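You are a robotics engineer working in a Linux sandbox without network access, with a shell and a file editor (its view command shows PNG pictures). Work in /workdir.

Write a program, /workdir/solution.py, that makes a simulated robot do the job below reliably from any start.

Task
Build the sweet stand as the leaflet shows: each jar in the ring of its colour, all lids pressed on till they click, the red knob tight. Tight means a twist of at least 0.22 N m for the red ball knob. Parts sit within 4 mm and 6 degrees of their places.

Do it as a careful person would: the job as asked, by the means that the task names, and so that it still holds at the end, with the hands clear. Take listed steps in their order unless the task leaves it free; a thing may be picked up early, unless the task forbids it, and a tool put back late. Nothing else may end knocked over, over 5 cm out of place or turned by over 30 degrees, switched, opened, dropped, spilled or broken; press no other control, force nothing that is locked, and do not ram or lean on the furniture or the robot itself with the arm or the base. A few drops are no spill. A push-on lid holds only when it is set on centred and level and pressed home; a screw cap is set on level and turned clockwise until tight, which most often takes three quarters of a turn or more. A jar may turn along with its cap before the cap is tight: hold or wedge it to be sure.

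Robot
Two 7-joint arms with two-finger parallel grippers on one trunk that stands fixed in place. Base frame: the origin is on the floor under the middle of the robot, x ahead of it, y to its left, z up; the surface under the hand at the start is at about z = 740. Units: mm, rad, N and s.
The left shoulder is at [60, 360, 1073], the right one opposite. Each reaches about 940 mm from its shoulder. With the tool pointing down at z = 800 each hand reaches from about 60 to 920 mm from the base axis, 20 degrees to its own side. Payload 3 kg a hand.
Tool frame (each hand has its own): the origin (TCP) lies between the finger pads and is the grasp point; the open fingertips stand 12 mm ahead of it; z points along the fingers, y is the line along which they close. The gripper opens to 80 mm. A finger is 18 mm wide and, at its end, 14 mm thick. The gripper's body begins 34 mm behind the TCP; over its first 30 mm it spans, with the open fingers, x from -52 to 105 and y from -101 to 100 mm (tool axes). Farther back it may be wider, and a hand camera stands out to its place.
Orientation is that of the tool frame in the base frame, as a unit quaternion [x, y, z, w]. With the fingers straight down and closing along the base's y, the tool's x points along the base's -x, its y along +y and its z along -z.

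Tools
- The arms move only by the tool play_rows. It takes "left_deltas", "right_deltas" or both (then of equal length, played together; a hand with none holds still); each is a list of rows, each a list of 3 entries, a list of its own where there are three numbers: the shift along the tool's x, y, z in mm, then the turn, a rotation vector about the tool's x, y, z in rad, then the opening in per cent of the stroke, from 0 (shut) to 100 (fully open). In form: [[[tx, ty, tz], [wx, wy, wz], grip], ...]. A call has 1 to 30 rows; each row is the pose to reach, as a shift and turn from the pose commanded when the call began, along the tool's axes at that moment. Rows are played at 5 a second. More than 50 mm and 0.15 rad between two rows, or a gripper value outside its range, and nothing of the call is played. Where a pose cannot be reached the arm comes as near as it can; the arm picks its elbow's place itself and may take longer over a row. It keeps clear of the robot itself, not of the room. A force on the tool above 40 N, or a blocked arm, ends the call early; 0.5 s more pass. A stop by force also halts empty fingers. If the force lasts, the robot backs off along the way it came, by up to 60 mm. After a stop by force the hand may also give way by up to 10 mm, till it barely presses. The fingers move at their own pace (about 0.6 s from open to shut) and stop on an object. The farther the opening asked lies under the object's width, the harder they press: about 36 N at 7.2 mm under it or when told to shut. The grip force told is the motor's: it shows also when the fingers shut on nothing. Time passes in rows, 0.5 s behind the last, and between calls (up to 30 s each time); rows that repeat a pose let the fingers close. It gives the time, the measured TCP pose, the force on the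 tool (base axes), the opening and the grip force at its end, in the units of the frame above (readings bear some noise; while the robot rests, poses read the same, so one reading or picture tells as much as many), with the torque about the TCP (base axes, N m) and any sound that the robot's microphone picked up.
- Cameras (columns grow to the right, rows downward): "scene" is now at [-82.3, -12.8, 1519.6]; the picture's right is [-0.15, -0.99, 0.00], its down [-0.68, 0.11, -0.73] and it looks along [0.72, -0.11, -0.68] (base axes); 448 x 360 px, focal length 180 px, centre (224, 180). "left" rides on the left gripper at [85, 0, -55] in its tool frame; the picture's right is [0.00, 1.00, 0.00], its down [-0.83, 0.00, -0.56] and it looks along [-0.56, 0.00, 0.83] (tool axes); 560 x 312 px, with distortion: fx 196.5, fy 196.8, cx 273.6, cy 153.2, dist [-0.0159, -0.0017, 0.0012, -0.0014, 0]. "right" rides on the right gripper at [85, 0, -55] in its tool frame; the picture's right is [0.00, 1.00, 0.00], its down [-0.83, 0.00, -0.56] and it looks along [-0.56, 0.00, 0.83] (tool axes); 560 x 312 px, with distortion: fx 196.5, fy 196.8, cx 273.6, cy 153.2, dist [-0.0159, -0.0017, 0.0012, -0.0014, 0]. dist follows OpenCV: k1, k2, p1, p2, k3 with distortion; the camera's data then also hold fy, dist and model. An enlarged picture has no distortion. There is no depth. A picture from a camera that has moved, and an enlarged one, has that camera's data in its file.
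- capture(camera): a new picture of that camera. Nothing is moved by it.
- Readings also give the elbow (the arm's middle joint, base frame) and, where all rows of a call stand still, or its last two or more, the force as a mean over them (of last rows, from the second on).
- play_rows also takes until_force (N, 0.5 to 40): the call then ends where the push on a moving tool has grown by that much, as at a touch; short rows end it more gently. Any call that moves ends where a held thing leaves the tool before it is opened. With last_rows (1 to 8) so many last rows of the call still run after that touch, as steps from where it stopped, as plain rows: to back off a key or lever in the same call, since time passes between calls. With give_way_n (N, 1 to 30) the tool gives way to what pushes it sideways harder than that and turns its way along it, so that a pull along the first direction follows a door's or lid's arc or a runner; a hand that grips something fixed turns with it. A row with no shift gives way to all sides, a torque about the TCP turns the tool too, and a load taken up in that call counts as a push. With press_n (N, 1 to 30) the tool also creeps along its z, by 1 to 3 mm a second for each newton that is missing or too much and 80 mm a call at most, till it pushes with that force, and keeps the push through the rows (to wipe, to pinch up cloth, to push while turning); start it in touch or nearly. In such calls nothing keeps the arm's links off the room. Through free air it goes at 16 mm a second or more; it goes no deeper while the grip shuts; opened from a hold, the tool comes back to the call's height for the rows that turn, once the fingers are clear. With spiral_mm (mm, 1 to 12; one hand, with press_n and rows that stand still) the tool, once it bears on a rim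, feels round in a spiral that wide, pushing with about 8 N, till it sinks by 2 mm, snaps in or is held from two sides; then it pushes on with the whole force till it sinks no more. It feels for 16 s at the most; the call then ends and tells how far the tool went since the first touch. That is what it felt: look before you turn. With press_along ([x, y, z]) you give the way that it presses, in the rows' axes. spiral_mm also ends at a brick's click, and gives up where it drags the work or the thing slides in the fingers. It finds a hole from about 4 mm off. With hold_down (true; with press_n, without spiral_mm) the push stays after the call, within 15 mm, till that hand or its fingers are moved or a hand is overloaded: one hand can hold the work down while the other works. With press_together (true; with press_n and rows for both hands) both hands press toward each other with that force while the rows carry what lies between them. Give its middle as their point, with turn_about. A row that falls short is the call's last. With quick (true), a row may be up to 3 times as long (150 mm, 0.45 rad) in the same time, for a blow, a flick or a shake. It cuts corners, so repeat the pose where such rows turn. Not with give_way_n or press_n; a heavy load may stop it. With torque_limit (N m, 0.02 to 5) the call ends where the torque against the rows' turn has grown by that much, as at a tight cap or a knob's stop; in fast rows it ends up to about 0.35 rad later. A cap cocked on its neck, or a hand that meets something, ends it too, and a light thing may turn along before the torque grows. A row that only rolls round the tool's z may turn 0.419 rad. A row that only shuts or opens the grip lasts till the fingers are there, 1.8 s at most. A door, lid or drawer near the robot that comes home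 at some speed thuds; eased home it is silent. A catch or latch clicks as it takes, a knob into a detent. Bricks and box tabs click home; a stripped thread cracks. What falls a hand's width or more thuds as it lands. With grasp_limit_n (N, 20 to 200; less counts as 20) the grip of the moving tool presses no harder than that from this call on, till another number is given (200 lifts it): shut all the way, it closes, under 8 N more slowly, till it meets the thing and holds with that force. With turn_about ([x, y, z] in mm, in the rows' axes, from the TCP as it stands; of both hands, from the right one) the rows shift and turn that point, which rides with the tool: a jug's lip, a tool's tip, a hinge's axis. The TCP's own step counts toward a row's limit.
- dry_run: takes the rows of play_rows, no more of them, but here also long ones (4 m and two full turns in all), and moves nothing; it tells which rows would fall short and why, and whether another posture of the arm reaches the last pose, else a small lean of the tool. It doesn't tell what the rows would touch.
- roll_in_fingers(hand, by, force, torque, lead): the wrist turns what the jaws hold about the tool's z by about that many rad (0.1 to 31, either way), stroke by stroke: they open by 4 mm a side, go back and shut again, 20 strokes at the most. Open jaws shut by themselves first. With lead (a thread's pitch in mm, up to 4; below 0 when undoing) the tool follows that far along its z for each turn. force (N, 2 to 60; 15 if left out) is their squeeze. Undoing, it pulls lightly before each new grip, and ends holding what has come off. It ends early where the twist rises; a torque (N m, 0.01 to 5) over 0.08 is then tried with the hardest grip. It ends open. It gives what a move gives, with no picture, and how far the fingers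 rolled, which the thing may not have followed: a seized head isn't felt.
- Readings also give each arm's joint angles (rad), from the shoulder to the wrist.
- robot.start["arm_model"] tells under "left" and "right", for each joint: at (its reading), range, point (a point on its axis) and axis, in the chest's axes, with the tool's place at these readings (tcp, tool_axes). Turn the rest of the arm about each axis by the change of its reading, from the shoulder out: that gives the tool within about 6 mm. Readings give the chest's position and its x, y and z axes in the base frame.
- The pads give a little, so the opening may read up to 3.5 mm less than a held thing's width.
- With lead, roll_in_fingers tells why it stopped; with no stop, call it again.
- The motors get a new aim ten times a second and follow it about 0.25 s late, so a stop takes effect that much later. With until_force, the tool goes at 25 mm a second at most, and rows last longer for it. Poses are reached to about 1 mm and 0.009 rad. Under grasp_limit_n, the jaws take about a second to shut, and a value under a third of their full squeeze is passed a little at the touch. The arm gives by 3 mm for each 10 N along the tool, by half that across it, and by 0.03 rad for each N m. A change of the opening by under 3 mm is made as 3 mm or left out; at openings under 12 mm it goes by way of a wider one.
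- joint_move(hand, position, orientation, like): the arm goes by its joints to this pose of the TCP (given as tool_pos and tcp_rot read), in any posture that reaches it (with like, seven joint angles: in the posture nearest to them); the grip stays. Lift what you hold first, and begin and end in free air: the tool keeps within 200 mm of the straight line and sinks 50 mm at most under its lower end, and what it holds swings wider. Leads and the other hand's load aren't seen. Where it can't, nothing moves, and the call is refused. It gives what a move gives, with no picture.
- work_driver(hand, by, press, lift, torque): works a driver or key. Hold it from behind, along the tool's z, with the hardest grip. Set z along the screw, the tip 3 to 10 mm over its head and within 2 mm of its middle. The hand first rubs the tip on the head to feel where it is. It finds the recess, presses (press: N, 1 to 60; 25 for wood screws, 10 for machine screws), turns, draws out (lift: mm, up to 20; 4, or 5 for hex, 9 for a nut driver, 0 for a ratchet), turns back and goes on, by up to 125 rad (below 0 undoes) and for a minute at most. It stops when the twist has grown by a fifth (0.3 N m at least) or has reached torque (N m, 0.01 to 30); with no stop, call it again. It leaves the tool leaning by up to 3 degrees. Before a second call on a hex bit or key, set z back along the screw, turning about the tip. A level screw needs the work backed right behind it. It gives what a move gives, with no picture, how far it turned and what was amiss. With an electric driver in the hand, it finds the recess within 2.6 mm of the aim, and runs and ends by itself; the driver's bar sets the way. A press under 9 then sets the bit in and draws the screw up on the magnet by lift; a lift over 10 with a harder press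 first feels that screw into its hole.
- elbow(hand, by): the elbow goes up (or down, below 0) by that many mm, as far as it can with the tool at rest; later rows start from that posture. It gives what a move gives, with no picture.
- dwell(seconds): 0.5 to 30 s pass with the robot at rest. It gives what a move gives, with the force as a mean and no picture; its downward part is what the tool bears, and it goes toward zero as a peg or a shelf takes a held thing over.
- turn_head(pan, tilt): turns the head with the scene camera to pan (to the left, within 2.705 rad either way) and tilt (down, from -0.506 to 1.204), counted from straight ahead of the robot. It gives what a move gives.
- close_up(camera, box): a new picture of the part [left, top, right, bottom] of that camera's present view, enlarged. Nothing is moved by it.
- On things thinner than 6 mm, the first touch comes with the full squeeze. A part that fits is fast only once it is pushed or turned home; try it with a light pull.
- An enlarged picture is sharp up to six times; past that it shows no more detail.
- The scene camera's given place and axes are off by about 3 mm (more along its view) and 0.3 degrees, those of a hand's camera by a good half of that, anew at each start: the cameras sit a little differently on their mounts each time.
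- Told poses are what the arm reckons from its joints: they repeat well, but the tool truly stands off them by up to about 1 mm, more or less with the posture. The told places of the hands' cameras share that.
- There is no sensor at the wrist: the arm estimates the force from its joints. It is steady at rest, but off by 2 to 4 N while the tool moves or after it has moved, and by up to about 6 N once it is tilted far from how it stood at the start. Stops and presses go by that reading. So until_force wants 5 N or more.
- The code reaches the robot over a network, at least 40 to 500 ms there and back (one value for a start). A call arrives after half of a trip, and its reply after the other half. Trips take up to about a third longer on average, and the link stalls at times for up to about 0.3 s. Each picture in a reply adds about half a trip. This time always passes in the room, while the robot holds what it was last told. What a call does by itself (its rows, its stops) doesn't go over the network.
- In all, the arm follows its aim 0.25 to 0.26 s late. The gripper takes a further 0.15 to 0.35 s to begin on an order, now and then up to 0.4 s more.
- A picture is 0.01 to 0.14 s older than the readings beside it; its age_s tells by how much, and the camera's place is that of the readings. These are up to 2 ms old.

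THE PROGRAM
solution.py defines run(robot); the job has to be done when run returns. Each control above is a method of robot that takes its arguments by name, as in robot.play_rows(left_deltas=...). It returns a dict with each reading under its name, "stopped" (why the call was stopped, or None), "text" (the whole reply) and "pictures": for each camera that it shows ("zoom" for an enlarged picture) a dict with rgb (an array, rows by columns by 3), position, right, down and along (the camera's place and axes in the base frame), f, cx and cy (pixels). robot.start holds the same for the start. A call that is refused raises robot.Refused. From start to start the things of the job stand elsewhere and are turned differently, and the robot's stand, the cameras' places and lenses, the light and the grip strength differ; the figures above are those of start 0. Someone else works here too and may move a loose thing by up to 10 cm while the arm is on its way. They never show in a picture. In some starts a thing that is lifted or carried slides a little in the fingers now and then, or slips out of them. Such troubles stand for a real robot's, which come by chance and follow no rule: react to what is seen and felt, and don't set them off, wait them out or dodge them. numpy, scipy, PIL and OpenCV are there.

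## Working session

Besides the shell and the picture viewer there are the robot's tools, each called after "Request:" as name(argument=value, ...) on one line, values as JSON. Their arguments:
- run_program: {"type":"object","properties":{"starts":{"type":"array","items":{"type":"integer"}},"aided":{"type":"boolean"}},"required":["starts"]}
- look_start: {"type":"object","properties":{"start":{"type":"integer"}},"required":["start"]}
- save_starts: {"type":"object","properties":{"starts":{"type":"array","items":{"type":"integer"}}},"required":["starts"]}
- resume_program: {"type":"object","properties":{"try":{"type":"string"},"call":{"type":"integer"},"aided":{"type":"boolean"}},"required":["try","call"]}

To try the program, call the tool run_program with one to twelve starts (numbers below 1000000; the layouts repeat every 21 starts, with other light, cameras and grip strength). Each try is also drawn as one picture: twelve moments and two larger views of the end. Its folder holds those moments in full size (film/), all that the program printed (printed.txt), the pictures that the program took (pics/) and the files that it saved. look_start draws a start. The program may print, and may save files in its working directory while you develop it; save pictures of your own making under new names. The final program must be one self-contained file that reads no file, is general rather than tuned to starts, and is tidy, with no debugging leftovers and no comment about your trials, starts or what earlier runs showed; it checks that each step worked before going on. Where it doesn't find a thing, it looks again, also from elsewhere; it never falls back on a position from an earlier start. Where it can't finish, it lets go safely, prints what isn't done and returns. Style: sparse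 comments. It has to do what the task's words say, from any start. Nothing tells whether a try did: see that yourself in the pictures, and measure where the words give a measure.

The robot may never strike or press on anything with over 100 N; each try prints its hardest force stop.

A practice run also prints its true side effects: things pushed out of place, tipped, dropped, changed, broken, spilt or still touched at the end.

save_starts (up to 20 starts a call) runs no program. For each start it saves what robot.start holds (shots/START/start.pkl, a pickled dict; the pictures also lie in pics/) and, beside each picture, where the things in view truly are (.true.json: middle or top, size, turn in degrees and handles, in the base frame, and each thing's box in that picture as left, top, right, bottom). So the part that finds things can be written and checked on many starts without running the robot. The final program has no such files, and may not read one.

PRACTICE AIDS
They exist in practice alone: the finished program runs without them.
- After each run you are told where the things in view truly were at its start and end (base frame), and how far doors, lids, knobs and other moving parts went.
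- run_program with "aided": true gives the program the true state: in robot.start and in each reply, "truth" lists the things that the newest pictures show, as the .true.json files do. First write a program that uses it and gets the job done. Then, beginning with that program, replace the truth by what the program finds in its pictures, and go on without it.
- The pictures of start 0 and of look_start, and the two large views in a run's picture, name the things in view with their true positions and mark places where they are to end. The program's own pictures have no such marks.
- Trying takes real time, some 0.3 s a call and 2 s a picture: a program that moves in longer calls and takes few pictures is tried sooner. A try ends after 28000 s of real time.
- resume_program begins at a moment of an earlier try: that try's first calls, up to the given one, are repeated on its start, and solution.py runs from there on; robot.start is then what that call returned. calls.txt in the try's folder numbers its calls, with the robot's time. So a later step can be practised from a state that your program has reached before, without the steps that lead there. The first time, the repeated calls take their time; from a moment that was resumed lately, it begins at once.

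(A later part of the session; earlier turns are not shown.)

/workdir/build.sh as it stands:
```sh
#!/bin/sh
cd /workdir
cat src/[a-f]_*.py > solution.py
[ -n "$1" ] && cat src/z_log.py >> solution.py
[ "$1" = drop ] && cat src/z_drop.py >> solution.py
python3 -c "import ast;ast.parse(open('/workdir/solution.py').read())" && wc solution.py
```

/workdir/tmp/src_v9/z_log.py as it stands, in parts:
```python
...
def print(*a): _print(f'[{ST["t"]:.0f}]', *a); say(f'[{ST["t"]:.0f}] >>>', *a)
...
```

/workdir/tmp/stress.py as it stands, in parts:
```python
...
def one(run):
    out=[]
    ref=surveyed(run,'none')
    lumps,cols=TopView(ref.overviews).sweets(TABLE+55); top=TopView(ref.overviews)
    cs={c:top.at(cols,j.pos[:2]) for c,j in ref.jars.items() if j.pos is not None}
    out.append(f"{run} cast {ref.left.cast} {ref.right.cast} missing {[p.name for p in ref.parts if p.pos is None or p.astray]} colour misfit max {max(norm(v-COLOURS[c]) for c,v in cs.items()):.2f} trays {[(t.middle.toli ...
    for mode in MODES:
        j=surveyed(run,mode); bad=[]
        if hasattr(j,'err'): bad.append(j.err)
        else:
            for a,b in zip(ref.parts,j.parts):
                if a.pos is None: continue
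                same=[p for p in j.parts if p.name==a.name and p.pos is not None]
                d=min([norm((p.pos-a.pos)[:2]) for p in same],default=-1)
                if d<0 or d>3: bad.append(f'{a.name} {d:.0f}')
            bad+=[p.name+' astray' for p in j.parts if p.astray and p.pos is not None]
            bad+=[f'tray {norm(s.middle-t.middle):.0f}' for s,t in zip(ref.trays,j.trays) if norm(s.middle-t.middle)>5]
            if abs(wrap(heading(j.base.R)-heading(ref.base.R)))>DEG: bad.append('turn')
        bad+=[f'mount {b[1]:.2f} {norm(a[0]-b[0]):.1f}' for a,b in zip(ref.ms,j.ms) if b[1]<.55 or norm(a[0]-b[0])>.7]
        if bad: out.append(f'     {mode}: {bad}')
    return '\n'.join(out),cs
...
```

```bash
cd /workdir; sed -i 's/Pool(4)/Pool(2)/; s/ trays {\[(t.middle.tolist(),round(t.yaw\/DEG,1)) for t in ref.trays\]}//' tmp/stress.py; export OMP_NUM_THREADS=1 OPENBLAS_NUM_THREADS=1; time python3 tmp/stress.py warm,cold,green,dark,bright,blur,noise,dark+warm,dark+blur+noise 040_start132 035_start113 040_start125 040_start131 034_start105 028_start83 023_start49 024_start62 040_start127 032_start71 023_start47 033_start80 2>&1 | head -90
```

```text
040_start132 cast [ 0.12 -0.   -0.12] [ 0.05  0.01 -0.06] missing [] colour misfit max 0.07
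035_start113 cast [ 0.01  0.01 -0.01] [-0.01  0.01  0.01] missing [] colour misfit max 0.08
     noise: ['green jar 4']
040_start125 cast [-0.01 -0.02  0.02] [-0.04 -0.    0.04] missing [] colour misfit max 0.08
040_start131 cast [ 0.01  0.   -0.02] [ 0.05 -0.   -0.05] missing [] colour misfit max 0.05
034_start105 cast [-0.05  0.01  0.03] [-0.03  0.01  0.01] missing [] colour misfit max 0.07
028_start83 cast [ 0.02  0.02 -0.04] [-0.    0.03 -0.03] missing [] colour misfit max 0.09
     dark: ['white jar 3']
     dark+warm: ['white jar 3']
023_start49 cast [-0.    0.01 -0.01] [-0.05  0.01  0.04] missing ['lid'] colour misfit max 0.08
     bright: ['green jar 5']
     blur: ['green jar 5']
     dark+blur+noise: ['red jar 4', 'green jar astray']
024_start62 cast [ 0.02  0.   -0.02] [ 0.02  0.   -0.02] missing [] colour misfit max 0.06
040_start127 cast [ 0.02  0.   -0.02] [ 0.02  0.01 -0.03] missing [] colour misfit max 0.08
032_start71 cast [-0.02  0.    0.02] [-0.09  0.02  0.07] missing [] colour misfit max 0.08
     cold: ['orange jar 3']
     bright: ['orange jar 3']
     blur: ['orange jar 4']
023_start47 cast [-0.1  0.   0.1] [-0.06 -0.01  0.06] missing [] colour misfit max 0.04
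033_start80 cast [-0.04  0.02  0.02] [-0.03  0.02  0.01] missing [] colour misfit max 0.08
red [ 0.57 -0.27 -0.3 ] [0.03 0.01 0.01] (0.56, -0.25, -0.31)
orange [ 0.56 -0.03 -0.53] [0.03 0.01 0.03] (0.56, -0.02, -0.54)
yellow [ 0.46  0.2  -0.66] [0.02 0.01 0.03] (0.44, 0.21, -0.65)
green [-0.09  0.29 -0.19] [0.01 0.02 0.01] (-0.13, 0.33, -0.2)
blue [-0.28 -0.06  0.34] [0.02 0.   0.02] (-0.28, -0.05, 0.33)
purple [ 0.08 -0.26  0.18] [0.01 0.02 0.01] (0.06, -0.24, 0.18)
pink [ 0.31 -0.22 -0.09] [0.01 0.01 0.01] (0.3, -0.22, -0.08)
white [ 0.07 -0.01 -0.06] [0.01 0.   0.01] (0.05, 0.01, -0.06)
real	4m9.153s
user	8m1.466s
sys	0m7.615s
```

Request:
save_starts(starts=[1000,1001,1002,1003,1004,1005,1006,1007,1008,1009,1010,1011,1012,1013,1014,1015,1016,1017,1018,1019])

```text
shots/1000: start.pkl, pics/000_scene.true.json, pics/000_right.true.json, pics/000_left.true.json
shots/1001: start.pkl, pics/000_scene.true.json, pics/000_right.true.json, pics/000_left.true.json
shots/1002: start.pkl, pics/000_scene.true.json, pics/000_right.true.json, pics/000_left.true.json
shots/1003: start.pkl, pics/000_scene.true.json, pics/000_right.true.json, pics/000_left.true.json
shots/1004: start.pkl, pics/000_scene.true.json, pics/000_right.true.json, pics/000_left.true.json
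shots/1005: start.pkl, pics/000_scene.true.json, pics/000_right.true.json, pics/000_left.true.json
shots/1006: start.pkl, pics/000_scene.true.json, pics/000_right.true.json, pics/000_left.true.json
shots/1007: start.pkl, pics/000_scene.true.json, pics/000_right.true.json, pics/000_left.true.json
shots/1008: start.pkl, pics/000_scene.true.json, pics/000_right.true.json, pics/000_left.true.json
shots/1009: start.pkl, pics/000_scene.true.json, pics/000_right.true.json, pics/000_left.true.json
shots/1010: start.pkl, pics/000_scene.true.json, pics/000_right.true.json, pics/000_left.true.json
shots/1011: start.pkl, pics/000_scene.true.json, pics/000_right.true.json, pics/000_left.true.json
shots/1012: start.pkl, pics/000_scene.true.json, pics/000_right.true.json, pics/000_left.true.json
shots/1013: start.pkl, pics/000_scene.true.json, pics/000_right.true.json, pics/000_left.true.json
shots/1014: start.pkl, pics/000_scene.true.json, pics/000_right.true.json, pics/000_left.true.json
shots/1015: start.pkl, pics/000_scene.true.json, pics/000_right.true.json, pics/000_left.true.json
shots/1016: start.pkl, pics/000_scene.true.json, pics/000_right.true.json, pics/000_left.true.json
shots/1017: start.pkl, pics/000_scene.true.json, pics/000_right.true.json, pics/000_left.true.json
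shots/1018: start.pkl, pics/000_scene.true.json, pics/000_right.true.json, pics/000_left.true.json
shots/1019: start.pkl, pics/000_scene.true.json, pics/000_right.true.json, pics/000_left.true.json
```

```bash
cd /workdir; ./build.sh; awk 'length>120' solution.py | wc -l; ls shots/1000 shots/1000/pics
```

```text
 1741 11081 86428 solution.py
0
shots/1000:
pics
start.pkl

shots/1000/pics:
000_left.json
000_left.png
000_left.true.json
000_right.json
000_right.png
000_right.true.json
000_scene.json
000_scene.png
000_scene.true.json
```

Request:
save_starts(starts=[1020,1021,1022,1023,1024,1025,1026,1027,1028,1029,1030,1031,1032,1033,1034,1035,1036,1037,1038,1039])

```text
shots/1020: start.pkl, pics/000_scene.true.json, pics/000_right.true.json, pics/000_left.true.json
shots/1021: start.pkl, pics/000_scene.true.json, pics/000_right.true.json, pics/000_left.true.json
shots/1022: start.pkl, pics/000_scene.true.json, pics/000_right.true.json, pics/000_left.true.json
shots/1023: start.pkl, pics/000_scene.true.json, pics/000_right.true.json, pics/000_left.true.json
shots/1024: start.pkl, pics/000_scene.true.json, pics/000_right.true.json, pics/000_left.true.json
shots/1025: start.pkl, pics/000_scene.true.json, pics/000_right.true.json, pics/000_left.true.json
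shots/1026: start.pkl, pics/000_scene.true.json, pics/000_right.true.json, pics/000_left.true.json
shots/1027: start.pkl, pics/000_scene.true.json, pics/000_right.true.json, pics/000_left.true.json
shots/1028: start.pkl, pics/000_scene.true.json, pics/000_right.true.json, pics/000_left.true.json
shots/1029: start.pkl, pics/000_scene.true.json, pics/000_right.true.json, pics/000_left.true.json
shots/1030: start.pkl, pics/000_scene.true.json, pics/000_right.true.json, pics/000_left.true.json
shots/1031: start.pkl, pics/000_scene.true.json, pics/000_right.true.json, pics/000_left.true.json
shots/1032: start.pkl, pics/000_scene.true.json, pics/000_right.true.json, pics/000_left.true.json
shots/1033: start.pkl, pics/000_scene.true.json, pics/000_right.true.json, pics/000_left.true.json
shots/1034: start.pkl, pics/000_scene.true.json, pics/000_right.true.json, pics/000_left.true.json
shots/1035: start.pkl, pics/000_scene.true.json, pics/000_right.true.json, pics/000_left.true.json
shots/1036: start.pkl, pics/000_scene.true.json, pics/000_right.true.json, pics/000_left.true.json
shots/1037: start.pkl, pics/000_scene.true.json, pics/000_right.true.json, pics/000_left.true.json
shots/1038: start.pkl, pics/000_scene.true.json, pics/000_right.true.json, pics/000_left.true.json
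shots/1039: start.pkl, pics/000_scene.true.json, pics/000_right.true.json, pics/000_left.true.json
```

Request:
save_starts(starts=[1040,1041,1042,1043,1044,1045,1046,1047,1048,1049,1050,1051,1052,1053,1054,1055,1056,1057,1058,1059])

```text
shots/1040: start.pkl, pics/000_scene.true.json, pics/000_right.true.json, pics/000_left.true.json
shots/1041: start.pkl, pics/000_scene.true.json, pics/000_right.true.json, pics/000_left.true.json
shots/1042: start.pkl, pics/000_scene.true.json, pics/000_right.true.json, pics/000_left.true.json
shots/1043: start.pkl, pics/000_scene.true.json, pics/000_right.true.json, pics/000_left.true.json
shots/1044: start.pkl, pics/000_scene.true.json, pics/000_right.true.json, pics/000_left.true.json
shots/1045: start.pkl, pics/000_scene.true.json, pics/000_right.true.json, pics/000_left.true.json
shots/1046: start.pkl, pics/000_scene.true.json, pics/000_right.true.json, pics/000_left.true.json
shots/1047: start.pkl, pics/000_scene.true.json, pics/000_right.true.json, pics/000_left.true.json
shots/1048: start.pkl, pics/000_scene.true.json, pics/000_right.true.json, pics/000_left.true.json
shots/1049: start.pkl, pics/000_scene.true.json, pics/000_right.true.json, pics/000_left.true.json
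shots/1050: start.pkl, pics/000_scene.true.json, pics/000_right.true.json, pics/000_left.true.json
shots/1051: start.pkl, pics/000_scene.true.json, pics/000_right.true.json, pics/000_left.true.json
shots/1052: start.pkl, pics/000_scene.true.json, pics/000_right.true.json, pics/000_left.true.json
shots/1053: start.pkl, pics/000_scene.true.json, pics/000_right.true.json, pics/000_left.true.json
shots/1054: start.pkl, pics/000_scene.true.json, pics/000_right.true.json, pics/000_left.true.json
shots/1055: start.pkl, pics/000_scene.true.json, pics/000_right.true.json, pics/000_left.true.json
shots/1056: start.pkl, pics/000_scene.true.json, pics/000_right.true.json, pics/000_left.true.json
shots/1057: start.pkl, pics/000_scene.true.json, pics/000_right.true.json, pics/000_left.true.json
shots/1058: start.pkl, pics/000_scene.true.json, pics/000_right.true.json, pics/000_left.true.json
shots/1059: start.pkl, pics/000_scene.true.json, pics/000_right.true.json, pics/000_left.true.json
```

Request:
save_starts(starts=[1060,1061,1062,1063,1064,1065,1066,1067,1068,1069,1070,1071,1072,1073,1074,1075,1076,1077,1078,1079])

```text
shots/1060: start.pkl, pics/000_scene.true.json, pics/000_right.true.json, pics/000_left.true.json
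shots/1061: start.pkl, pics/000_scene.true.json, pics/000_right.true.json, pics/000_left.true.json
shots/1062: start.pkl, pics/000_scene.true.json, pics/000_right.true.json, pics/000_left.true.json
shots/1063: start.pkl, pics/000_scene.true.json, pics/000_right.true.json, pics/000_left.true.json
shots/1064: start.pkl, pics/000_scene.true.json, pics/000_right.true.json, pics/000_left.true.json
shots/1065: start.pkl, pics/000_scene.true.json, pics/000_right.true.json, pics/000_left.true.json
shots/1066: start.pkl, pics/000_scene.true.json, pics/000_right.true.json, pics/000_left.true.json
shots/1067: start.pkl, pics/000_scene.true.json, pics/000_right.true.json, pics/000_left.true.json
shots/1068: start.pkl, pics/000_scene.true.json, pics/000_right.true.json, pics/000_left.true.json
shots/1069: start.pkl, pics/000_scene.true.json, pics/000_right.true.json, pics/000_left.true.json
shots/1070: start.pkl, pics/000_scene.true.json, pics/000_right.true.json, pics/000_left.true.json
shots/1071: start.pkl, pics/000_scene.true.json, pics/000_right.true.json, pics/000_left.true.json
shots/1072: start.pkl, pics/000_scene.true.json, pics/000_right.true.json, pics/000_left.true.json
shots/1073: start.pkl, pics/000_scene.true.json, pics/000_right.true.json, pics/000_left.true.json
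shots/1074: start.pkl, pics/000_scene.true.json, pics/000_right.true.json, pics/000_left.true.json
shots/1075: start.pkl, pics/000_scene.true.json, pics/000_right.true.json, pics/000_left.true.json
shots/1076: start.pkl, pics/000_scene.true.json, pics/000_right.true.json, pics/000_left.true.json
shots/1077: start.pkl, pics/000_scene.true.json, pics/000_right.true.json, pics/000_left.true.json
shots/1078: start.pkl, pics/000_scene.true.json, pics/000_right.true.json, pics/000_left.true.json
shots/1079: start.pkl, pics/000_scene.true.json, pics/000_right.true.json, pics/000_left.true.json
```

Request:
save_starts(starts=[1080,1081,1082,1083,1084,1085,1086,1087,1088,1089,1090,1091,1092,1093,1094,1095,1096,1097,1098,1099])

```text
shots/1080: start.pkl, pics/000_scene.true.json, pics/000_right.true.json, pics/000_left.true.json
shots/1081: start.pkl, pics/000_scene.true.json, pics/000_right.true.json, pics/000_left.true.json
shots/1082: start.pkl, pics/000_scene.true.json, pics/000_right.true.json, pics/000_left.true.json
shots/1083: start.pkl, pics/000_scene.true.json, pics/000_right.true.json, pics/000_left.true.json
shots/1084: start.pkl, pics/000_scene.true.json, pics/000_right.true.json, pics/000_left.true.json
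shots/1085: start.pkl, pics/000_scene.true.json, pics/000_right.true.json, pics/000_left.true.json
shots/1086: start.pkl, pics/000_scene.true.json, pics/000_right.true.json, pics/000_left.true.json
shots/1087: start.pkl, pics/000_scene.true.json, pics/000_right.true.json, pics/000_left.true.json
shots/1088: start.pkl, pics/000_scene.true.json, pics/000_right.true.json, pics/000_left.true.json
shots/1089: start.pkl, pics/000_scene.true.json, pics/000_right.true.json, pics/000_left.true.json
shots/1090: start.pkl, pics/000_scene.true.json, pics/000_right.true.json, pics/000_left.true.json
shots/1091: start.pkl, pics/000_scene.true.json, pics/000_right.true.json, pics/000_left.true.json
shots/1092: start.pkl, pics/000_scene.true.json, pics/000_right.true.json, pics/000_left.true.json
shots/1093: start.pkl, pics/000_scene.true.json, pics/000_right.true.json, pics/000_left.true.json
shots/1094: start.pkl, pics/000_scene.true.json, pics/000_right.true.json, pics/000_left.true.json
shots/1095: start.pkl, pics/000_scene.true.json, pics/000_right.true.json, pics/000_left.true.json
shots/1096: start.pkl, pics/000_scene.true.json, pics/000_right.true.json, pics/000_left.true.json
shots/1097: start.pkl, pics/000_scene.true.json, pics/000_right.true.json, pics/000_left.true.json
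shots/1098: start.pkl, pics/000_scene.true.json, pics/000_right.true.json, pics/000_left.true.json
shots/1099: start.pkl, pics/000_scene.true.json, pics/000_right.true.json, pics/000_left.true.json
```

Request:
save_starts(starts=[1100,1101,1102,1103,1104,1105,1106,1107,1108,1109,1110,1111,1112,1113,1114,1115,1116,1117,1118,1119])

```text
shots/1100: start.pkl, pics/000_scene.true.json, pics/000_right.true.json, pics/000_left.true.json
shots/1101: start.pkl, pics/000_scene.true.json, pics/000_right.true.json, pics/000_left.true.json
shots/1102: start.pkl, pics/000_scene.true.json, pics/000_right.true.json, pics/000_left.true.json
shots/1103: start.pkl, pics/000_scene.true.json, pics/000_right.true.json, pics/000_left.true.json
shots/1104: start.pkl, pics/000_scene.true.json, pics/000_right.true.json, pics/000_left.true.json
shots/1105: start.pkl, pics/000_scene.true.json, pics/000_right.true.json, pics/000_left.true.json
shots/1106: start.pkl, pics/000_scene.true.json, pics/000_right.true.json, pics/000_left.true.json
shots/1107: start.pkl, pics/000_scene.true.json, pics/000_right.true.json, pics/000_left.true.json
shots/1108: start.pkl, pics/000_scene.true.json, pics/000_right.true.json, pics/000_left.true.json
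shots/1109: start.pkl, pics/000_scene.true.json, pics/000_right.true.json, pics/000_left.true.json
shots/1110: start.pkl, pics/000_scene.true.json, pics/000_right.true.json, pics/000_left.true.json
shots/1111: start.pkl, pics/000_scene.true.json, pics/000_right.true.json, pics/000_left.true.json
shots/1112: start.pkl, pics/000_scene.true.json, pics/000_right.true.json, pics/000_left.true.json
shots/1113: start.pkl, pics/000_scene.true.json, pics/000_right.true.json, pics/000_left.true.json
shots/1114: start.pkl, pics/000_scene.true.json, pics/000_right.true.json, pics/000_left.true.json
shots/1115: start.pkl, pics/000_scene.true.json, pics/000_right.true.json, pics/000_left.true.json
shots/1116: start.pkl, pics/000_scene.true.json, pics/000_right.true.json, pics/000_left.true.json
shots/1117: start.pkl, pics/000_scene.true.json, pics/000_right.true.json, pics/000_left.true.json
shots/1118: start.pkl, pics/000_scene.true.json, pics/000_right.true.json, pics/000_left.true.json
shots/1119: start.pkl, pics/000_scene.true.json, pics/000_right.true.json, pics/000_left.true.json
```

Request:
save_starts(starts=[1120,1121,1122,1123,1124,1125,1126,1127,1128,1129,1130,1131,1132,1133,1134,1135,1136,1137,1138,1139])

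```text
shots/1120: start.pkl, pics/000_scene.true.json, pics/000_right.true.json, pics/000_left.true.json
shots/1121: start.pkl, pics/000_scene.true.json, pics/000_right.true.json, pics/000_left.true.json
shots/1122: start.pkl, pics/000_scene.true.json, pics/000_right.true.json, pics/000_left.true.json
shots/1123: start.pkl, pics/000_scene.true.json, pics/000_right.true.json, pics/000_left.true.json
shots/1124: start.pkl, pics/000_scene.true.json, pics/000_right.true.json, pics/000_left.true.json
shots/1125: start.pkl, pics/000_scene.true.json, pics/000_right.true.json, pics/000_left.true.json
shots/1126: start.pkl, pics/000_scene.true.json, pics/000_right.true.json, pics/000_left.true.json
shots/1127: start.pkl, pics/000_scene.true.json, pics/000_right.true.json, pics/000_left.true.json
shots/1128: start.pkl, pics/000_scene.true.json, pics/000_right.true.json, pics/000_left.true.json
shots/1129: start.pkl, pics/000_scene.true.json, pics/000_right.true.json, pics/000_left.true.json
shots/1130: start.pkl, pics/000_scene.true.json, pics/000_right.true.json, pics/000_left.true.json
shots/1131: start.pkl, pics/000_scene.true.json, pics/000_right.true.json, pics/000_left.true.json
shots/1132: start.pkl, pics/000_scene.true.json, pics/000_right.true.json, pics/000_left.true.json
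shots/1133: start.pkl, pics/000_scene.true.json, pics/000_right.true.json, pics/000_left.true.json
shots/1134: start.pkl, pics/000_scene.true.json, pics/000_right.true.json, pics/000_left.true.json
shots/1135: start.pkl, pics/000_scene.true.json, pics/000_right.true.json, pics/000_left.true.json
shots/1136: start.pkl, pics/000_scene.true.json, pics/000_right.true.json, pics/000_left.true.json
shots/1137: start.pkl, pics/000_scene.true.json, pics/000_right.true.json, pics/000_left.true.json
shots/1138: start.pkl, pics/000_scene.true.json, pics/000_right.true.json, pics/000_left.true.json
shots/1139: start.pkl, pics/000_scene.true.json, pics/000_right.true.json, pics/000_left.true.json
```

Request:
save_starts(starts=[1140,1141,1142,1143,1144,1145,1146,1147,1148,1149,1150,1151,1152,1153,1154,1155,1156,1157,1158,1159])

```text
shots/1140: start.pkl, pics/000_scene.true.json, pics/000_right.true.json, pics/000_left.true.json
shots/1141: start.pkl, pics/000_scene.true.json, pics/000_right.true.json, pics/000_left.true.json
shots/1142: start.pkl, pics/000_scene.true.json, pics/000_right.true.json, pics/000_left.true.json
shots/1143: start.pkl, pics/000_scene.true.json, pics/000_right.true.json, pics/000_left.true.json
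shots/1144: start.pkl, pics/000_scene.true.json, pics/000_right.true.json, pics/000_left.true.json
shots/1145: start.pkl, pics/000_scene.true.json, pics/000_right.true.json, pics/000_left.true.json
shots/1146: start.pkl, pics/000_scene.true.json, pics/000_right.true.json, pics/000_left.true.json
shots/1147: start.pkl, pics/000_scene.true.json, pics/000_right.true.json, pics/000_left.true.json
shots/1148: start.pkl, pics/000_scene.true.json, pics/000_right.true.json, pics/000_left.true.json
shots/1149: start.pkl, pics/000_scene.true.json, pics/000_right.true.json, pics/000_left.true.json
shots/1150: start.pkl, pics/000_scene.true.json, pics/000_right.true.json, pics/000_left.true.json
shots/1151: start.pkl, pics/000_scene.true.json, pics/000_right.true.json, pics/000_left.true.json
shots/1152: start.pkl, pics/000_scene.true.json, pics/000_right.true.json, pics/000_left.true.json
shots/1153: start.pkl, pics/000_scene.true.json, pics/000_right.true.json, pics/000_left.true.json
shots/1154: start.pkl, pics/000_scene.true.json, pics/000_right.true.json, pics/000_left.true.json
shots/1155: start.pkl, pics/000_scene.true.json, pics/000_right.true.json, pics/000_left.true.json
shots/1156: start.pkl, pics/000_scene.true.json, pics/000_right.true.json, pics/000_left.true.json
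shots/1157: start.pkl, pics/000_scene.true.json, pics/000_right.true.json, pics/000_left.true.json
shots/1158: start.pkl, pics/000_scene.true.json, pics/000_right.true.json, pics/000_left.true.json
shots/1159: start.pkl, pics/000_scene.true.json, pics/000_right.true.json, pics/000_left.true.json
```

```bash
cd /workdir; cat > tmp/extreme.py <<'E'
import glob,numpy as np,cv2,json
rows=[]
ds=[(d.split('/')[-1],d+'/pics') for d in sorted(glob.glob('shots/1???'))]+[('r'+d.split('start')[1],d+'/pics') for d in sorted(glob.glob('runs/034*')+glob.glob('runs/035*')+glob.glob('runs/040*'))]
for n,d in ds:
    r=[]
    for side in ('left','right'):
        im=cv2.imread(f'{d}/000_{side}.png')[...,::-1].astype(np.float32)
        t=np.log(cv2.GaussianBlur(im,(0,0),1.1)+15)[20:250,130:430].reshape(-1,3); l=t.mean(1); k=l>np.percentile(l,60)
        c=np.median((t-l[:,None])[k],0)
        g=im.mean(2)[20:250,130:430]; hp=g-cv2.GaussianBlur(g,(0,0),1.); 
        sm=cv2.GaussianBlur(g,(0,0),1.); mid=sm-cv2.GaussianBlur(g,(0,0),2.5)
        r+=[np.exp(np.median(l[k]))-15,c[0]-c[2],c[1],np.percentile(abs(hp),40)/np.median(g)*100,np.percentile(abs(hp),98)/np.percentile(abs(mid),98),(im.max(2)>250)[20:250,130:430].mean()]
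    rows.append((n,r))
A=np.array([r for _,r in rows]); names=[n for n,_ in rows]
for j,nm in enumerate([s+' '+x for s in 'LR' for x in ('lum','warm','green','noise','sharp','clip')]):
    o=A[:,j].argsort()
    print(f'{nm:8s} med {np.median(A[:,j]):.2f} low',[(names[i],round(float(A[i,j]),2)) for i in o[:5]],'\n          high',[(names[i],round(float(A[i,j]),2)) for i in o[::-1][:5]])
E
python3 tmp/extreme.py
```

```text
L lum    med 91.04 low [('1086', 60.53), ('r104', 62.06), ('r132', 63.07), ('r127', 63.37), ('1158', 64.1)] 
          high [('r131', 154.87), ('1021', 132.69), ('1109', 126.72), ('1059', 126.59), ('1083', 125.39)]
L warm   med 0.08 low [('1122', -0.15), ('1115', -0.1), ('1047', -0.1), ('1026', -0.08), ('1059', -0.07)] 
          high [('r132', 0.36), ('1137', 0.24), ('1093', 0.23), ('1012', 0.23), ('1067', 0.22)]
L green  med -0.01 low [('1125', -0.04), ('r125', -0.03), ('1000', -0.03), ('1002', -0.03), ('1101', -0.03)] 
          high [('1020', 0.01), ('1094', 0.01), ('1128', 0.01), ('1049', 0.01), ('1122', 0.0)]
L noise  med 1.14 low [('1089', 0.53), ('1132', 0.56), ('1005', 0.56), ('1016', 0.61), ('r131', 0.61)] 
          high [('r127', 2.95), ('1030', 2.84), ('1009', 2.82), ('1086', 2.81), ('1116', 2.62)]
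L sharp  med 0.67 low [('1098', 0.46), ('1080', 0.46), ('r116', 0.47), ('1148', 0.48), ('1017', 0.48)] 
          high [('1158', 1.0), ('1059', 0.99), ('r122', 0.98), ('1040', 0.97), ('1073', 0.96)]
L clip   med 0.00 low [('1003', 0.0), ('1004', 0.0), ('1009', 0.0), ('1008', 0.0), ('1015', 0.0)] 
          high [('1021', 0.07), ('r131', 0.06), ('1146', 0.04), ('1078', 0.04), ('1135', 0.03)]
R lum    med 108.18 low [('1138', 73.26), ('1123', 74.35), ('r113', 77.41), ('1105', 78.01), ('1103', 78.59)] 
          high [('1100', 168.7), ('1083', 167.31), ('1038', 161.98), ('1101', 158.93), ('1054', 155.47)]
R warm   med 0.05 low [('1079', -0.16), ('1075', -0.12), ('1146', -0.12), ('1033', -0.11), ('1047', -0.1)] 
          high [('1114', 0.26), ('r132', 0.2), ('1139', 0.2), ('1117', 0.2), ('r131', 0.19)]
R green  med -0.00 low [('1115', -0.03), ('r128', -0.03), ('1148', -0.02), ('1011', -0.02), ('1120', -0.02)] 
          high [('r109', 0.03), ('1076', 0.03), ('1024', 0.02), ('1044', 0.02), ('r126', 0.02)]
R noise  med 1.04 low [('1038', 0.48), ('1020', 0.51), ('1054', 0.53), ('1050', 0.55), ('1043', 0.55)] 
          high [('1123', 2.2), ('1032', 2.03), ('1138', 2.0), ('1069', 1.92), ('1040', 1.83)]
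R sharp  med 0.71 low [('1046', 0.46), ('1089', 0.49), ('1112', 0.49), ('1113', 0.49), ('1064', 0.5)] 
          high [('1061', 1.07), ('1104', 1.05), ('r119', 1.02), ('1022', 1.01), ('1147', 1.0)]
R clip   med 0.00 low [('1007', 0.0), ('1006', 0.0), ('1005', 0.0), ('1004', 0.0), ('1012', 0.0)] 
          high [('1101', 0.07), ('1100', 0.06), ('1054', 0.06), ('1021', 0.06), ('1067', 0.04)]
```

```bash
cd /workdir; ./build.sh; grep -n "def cast" solution.py; grep -c "z_log\|pickle\|open(" solution.py; cp solution.py tmp/solution_v10.py; rm -rf tmp/src_v10; cp -r src tmp/src_v10; ls runs | tail -3
```

```text
 1741 11081 86428 solution.py
853:    def cast(self):
0
040_start130
040_start131
040_start132
```

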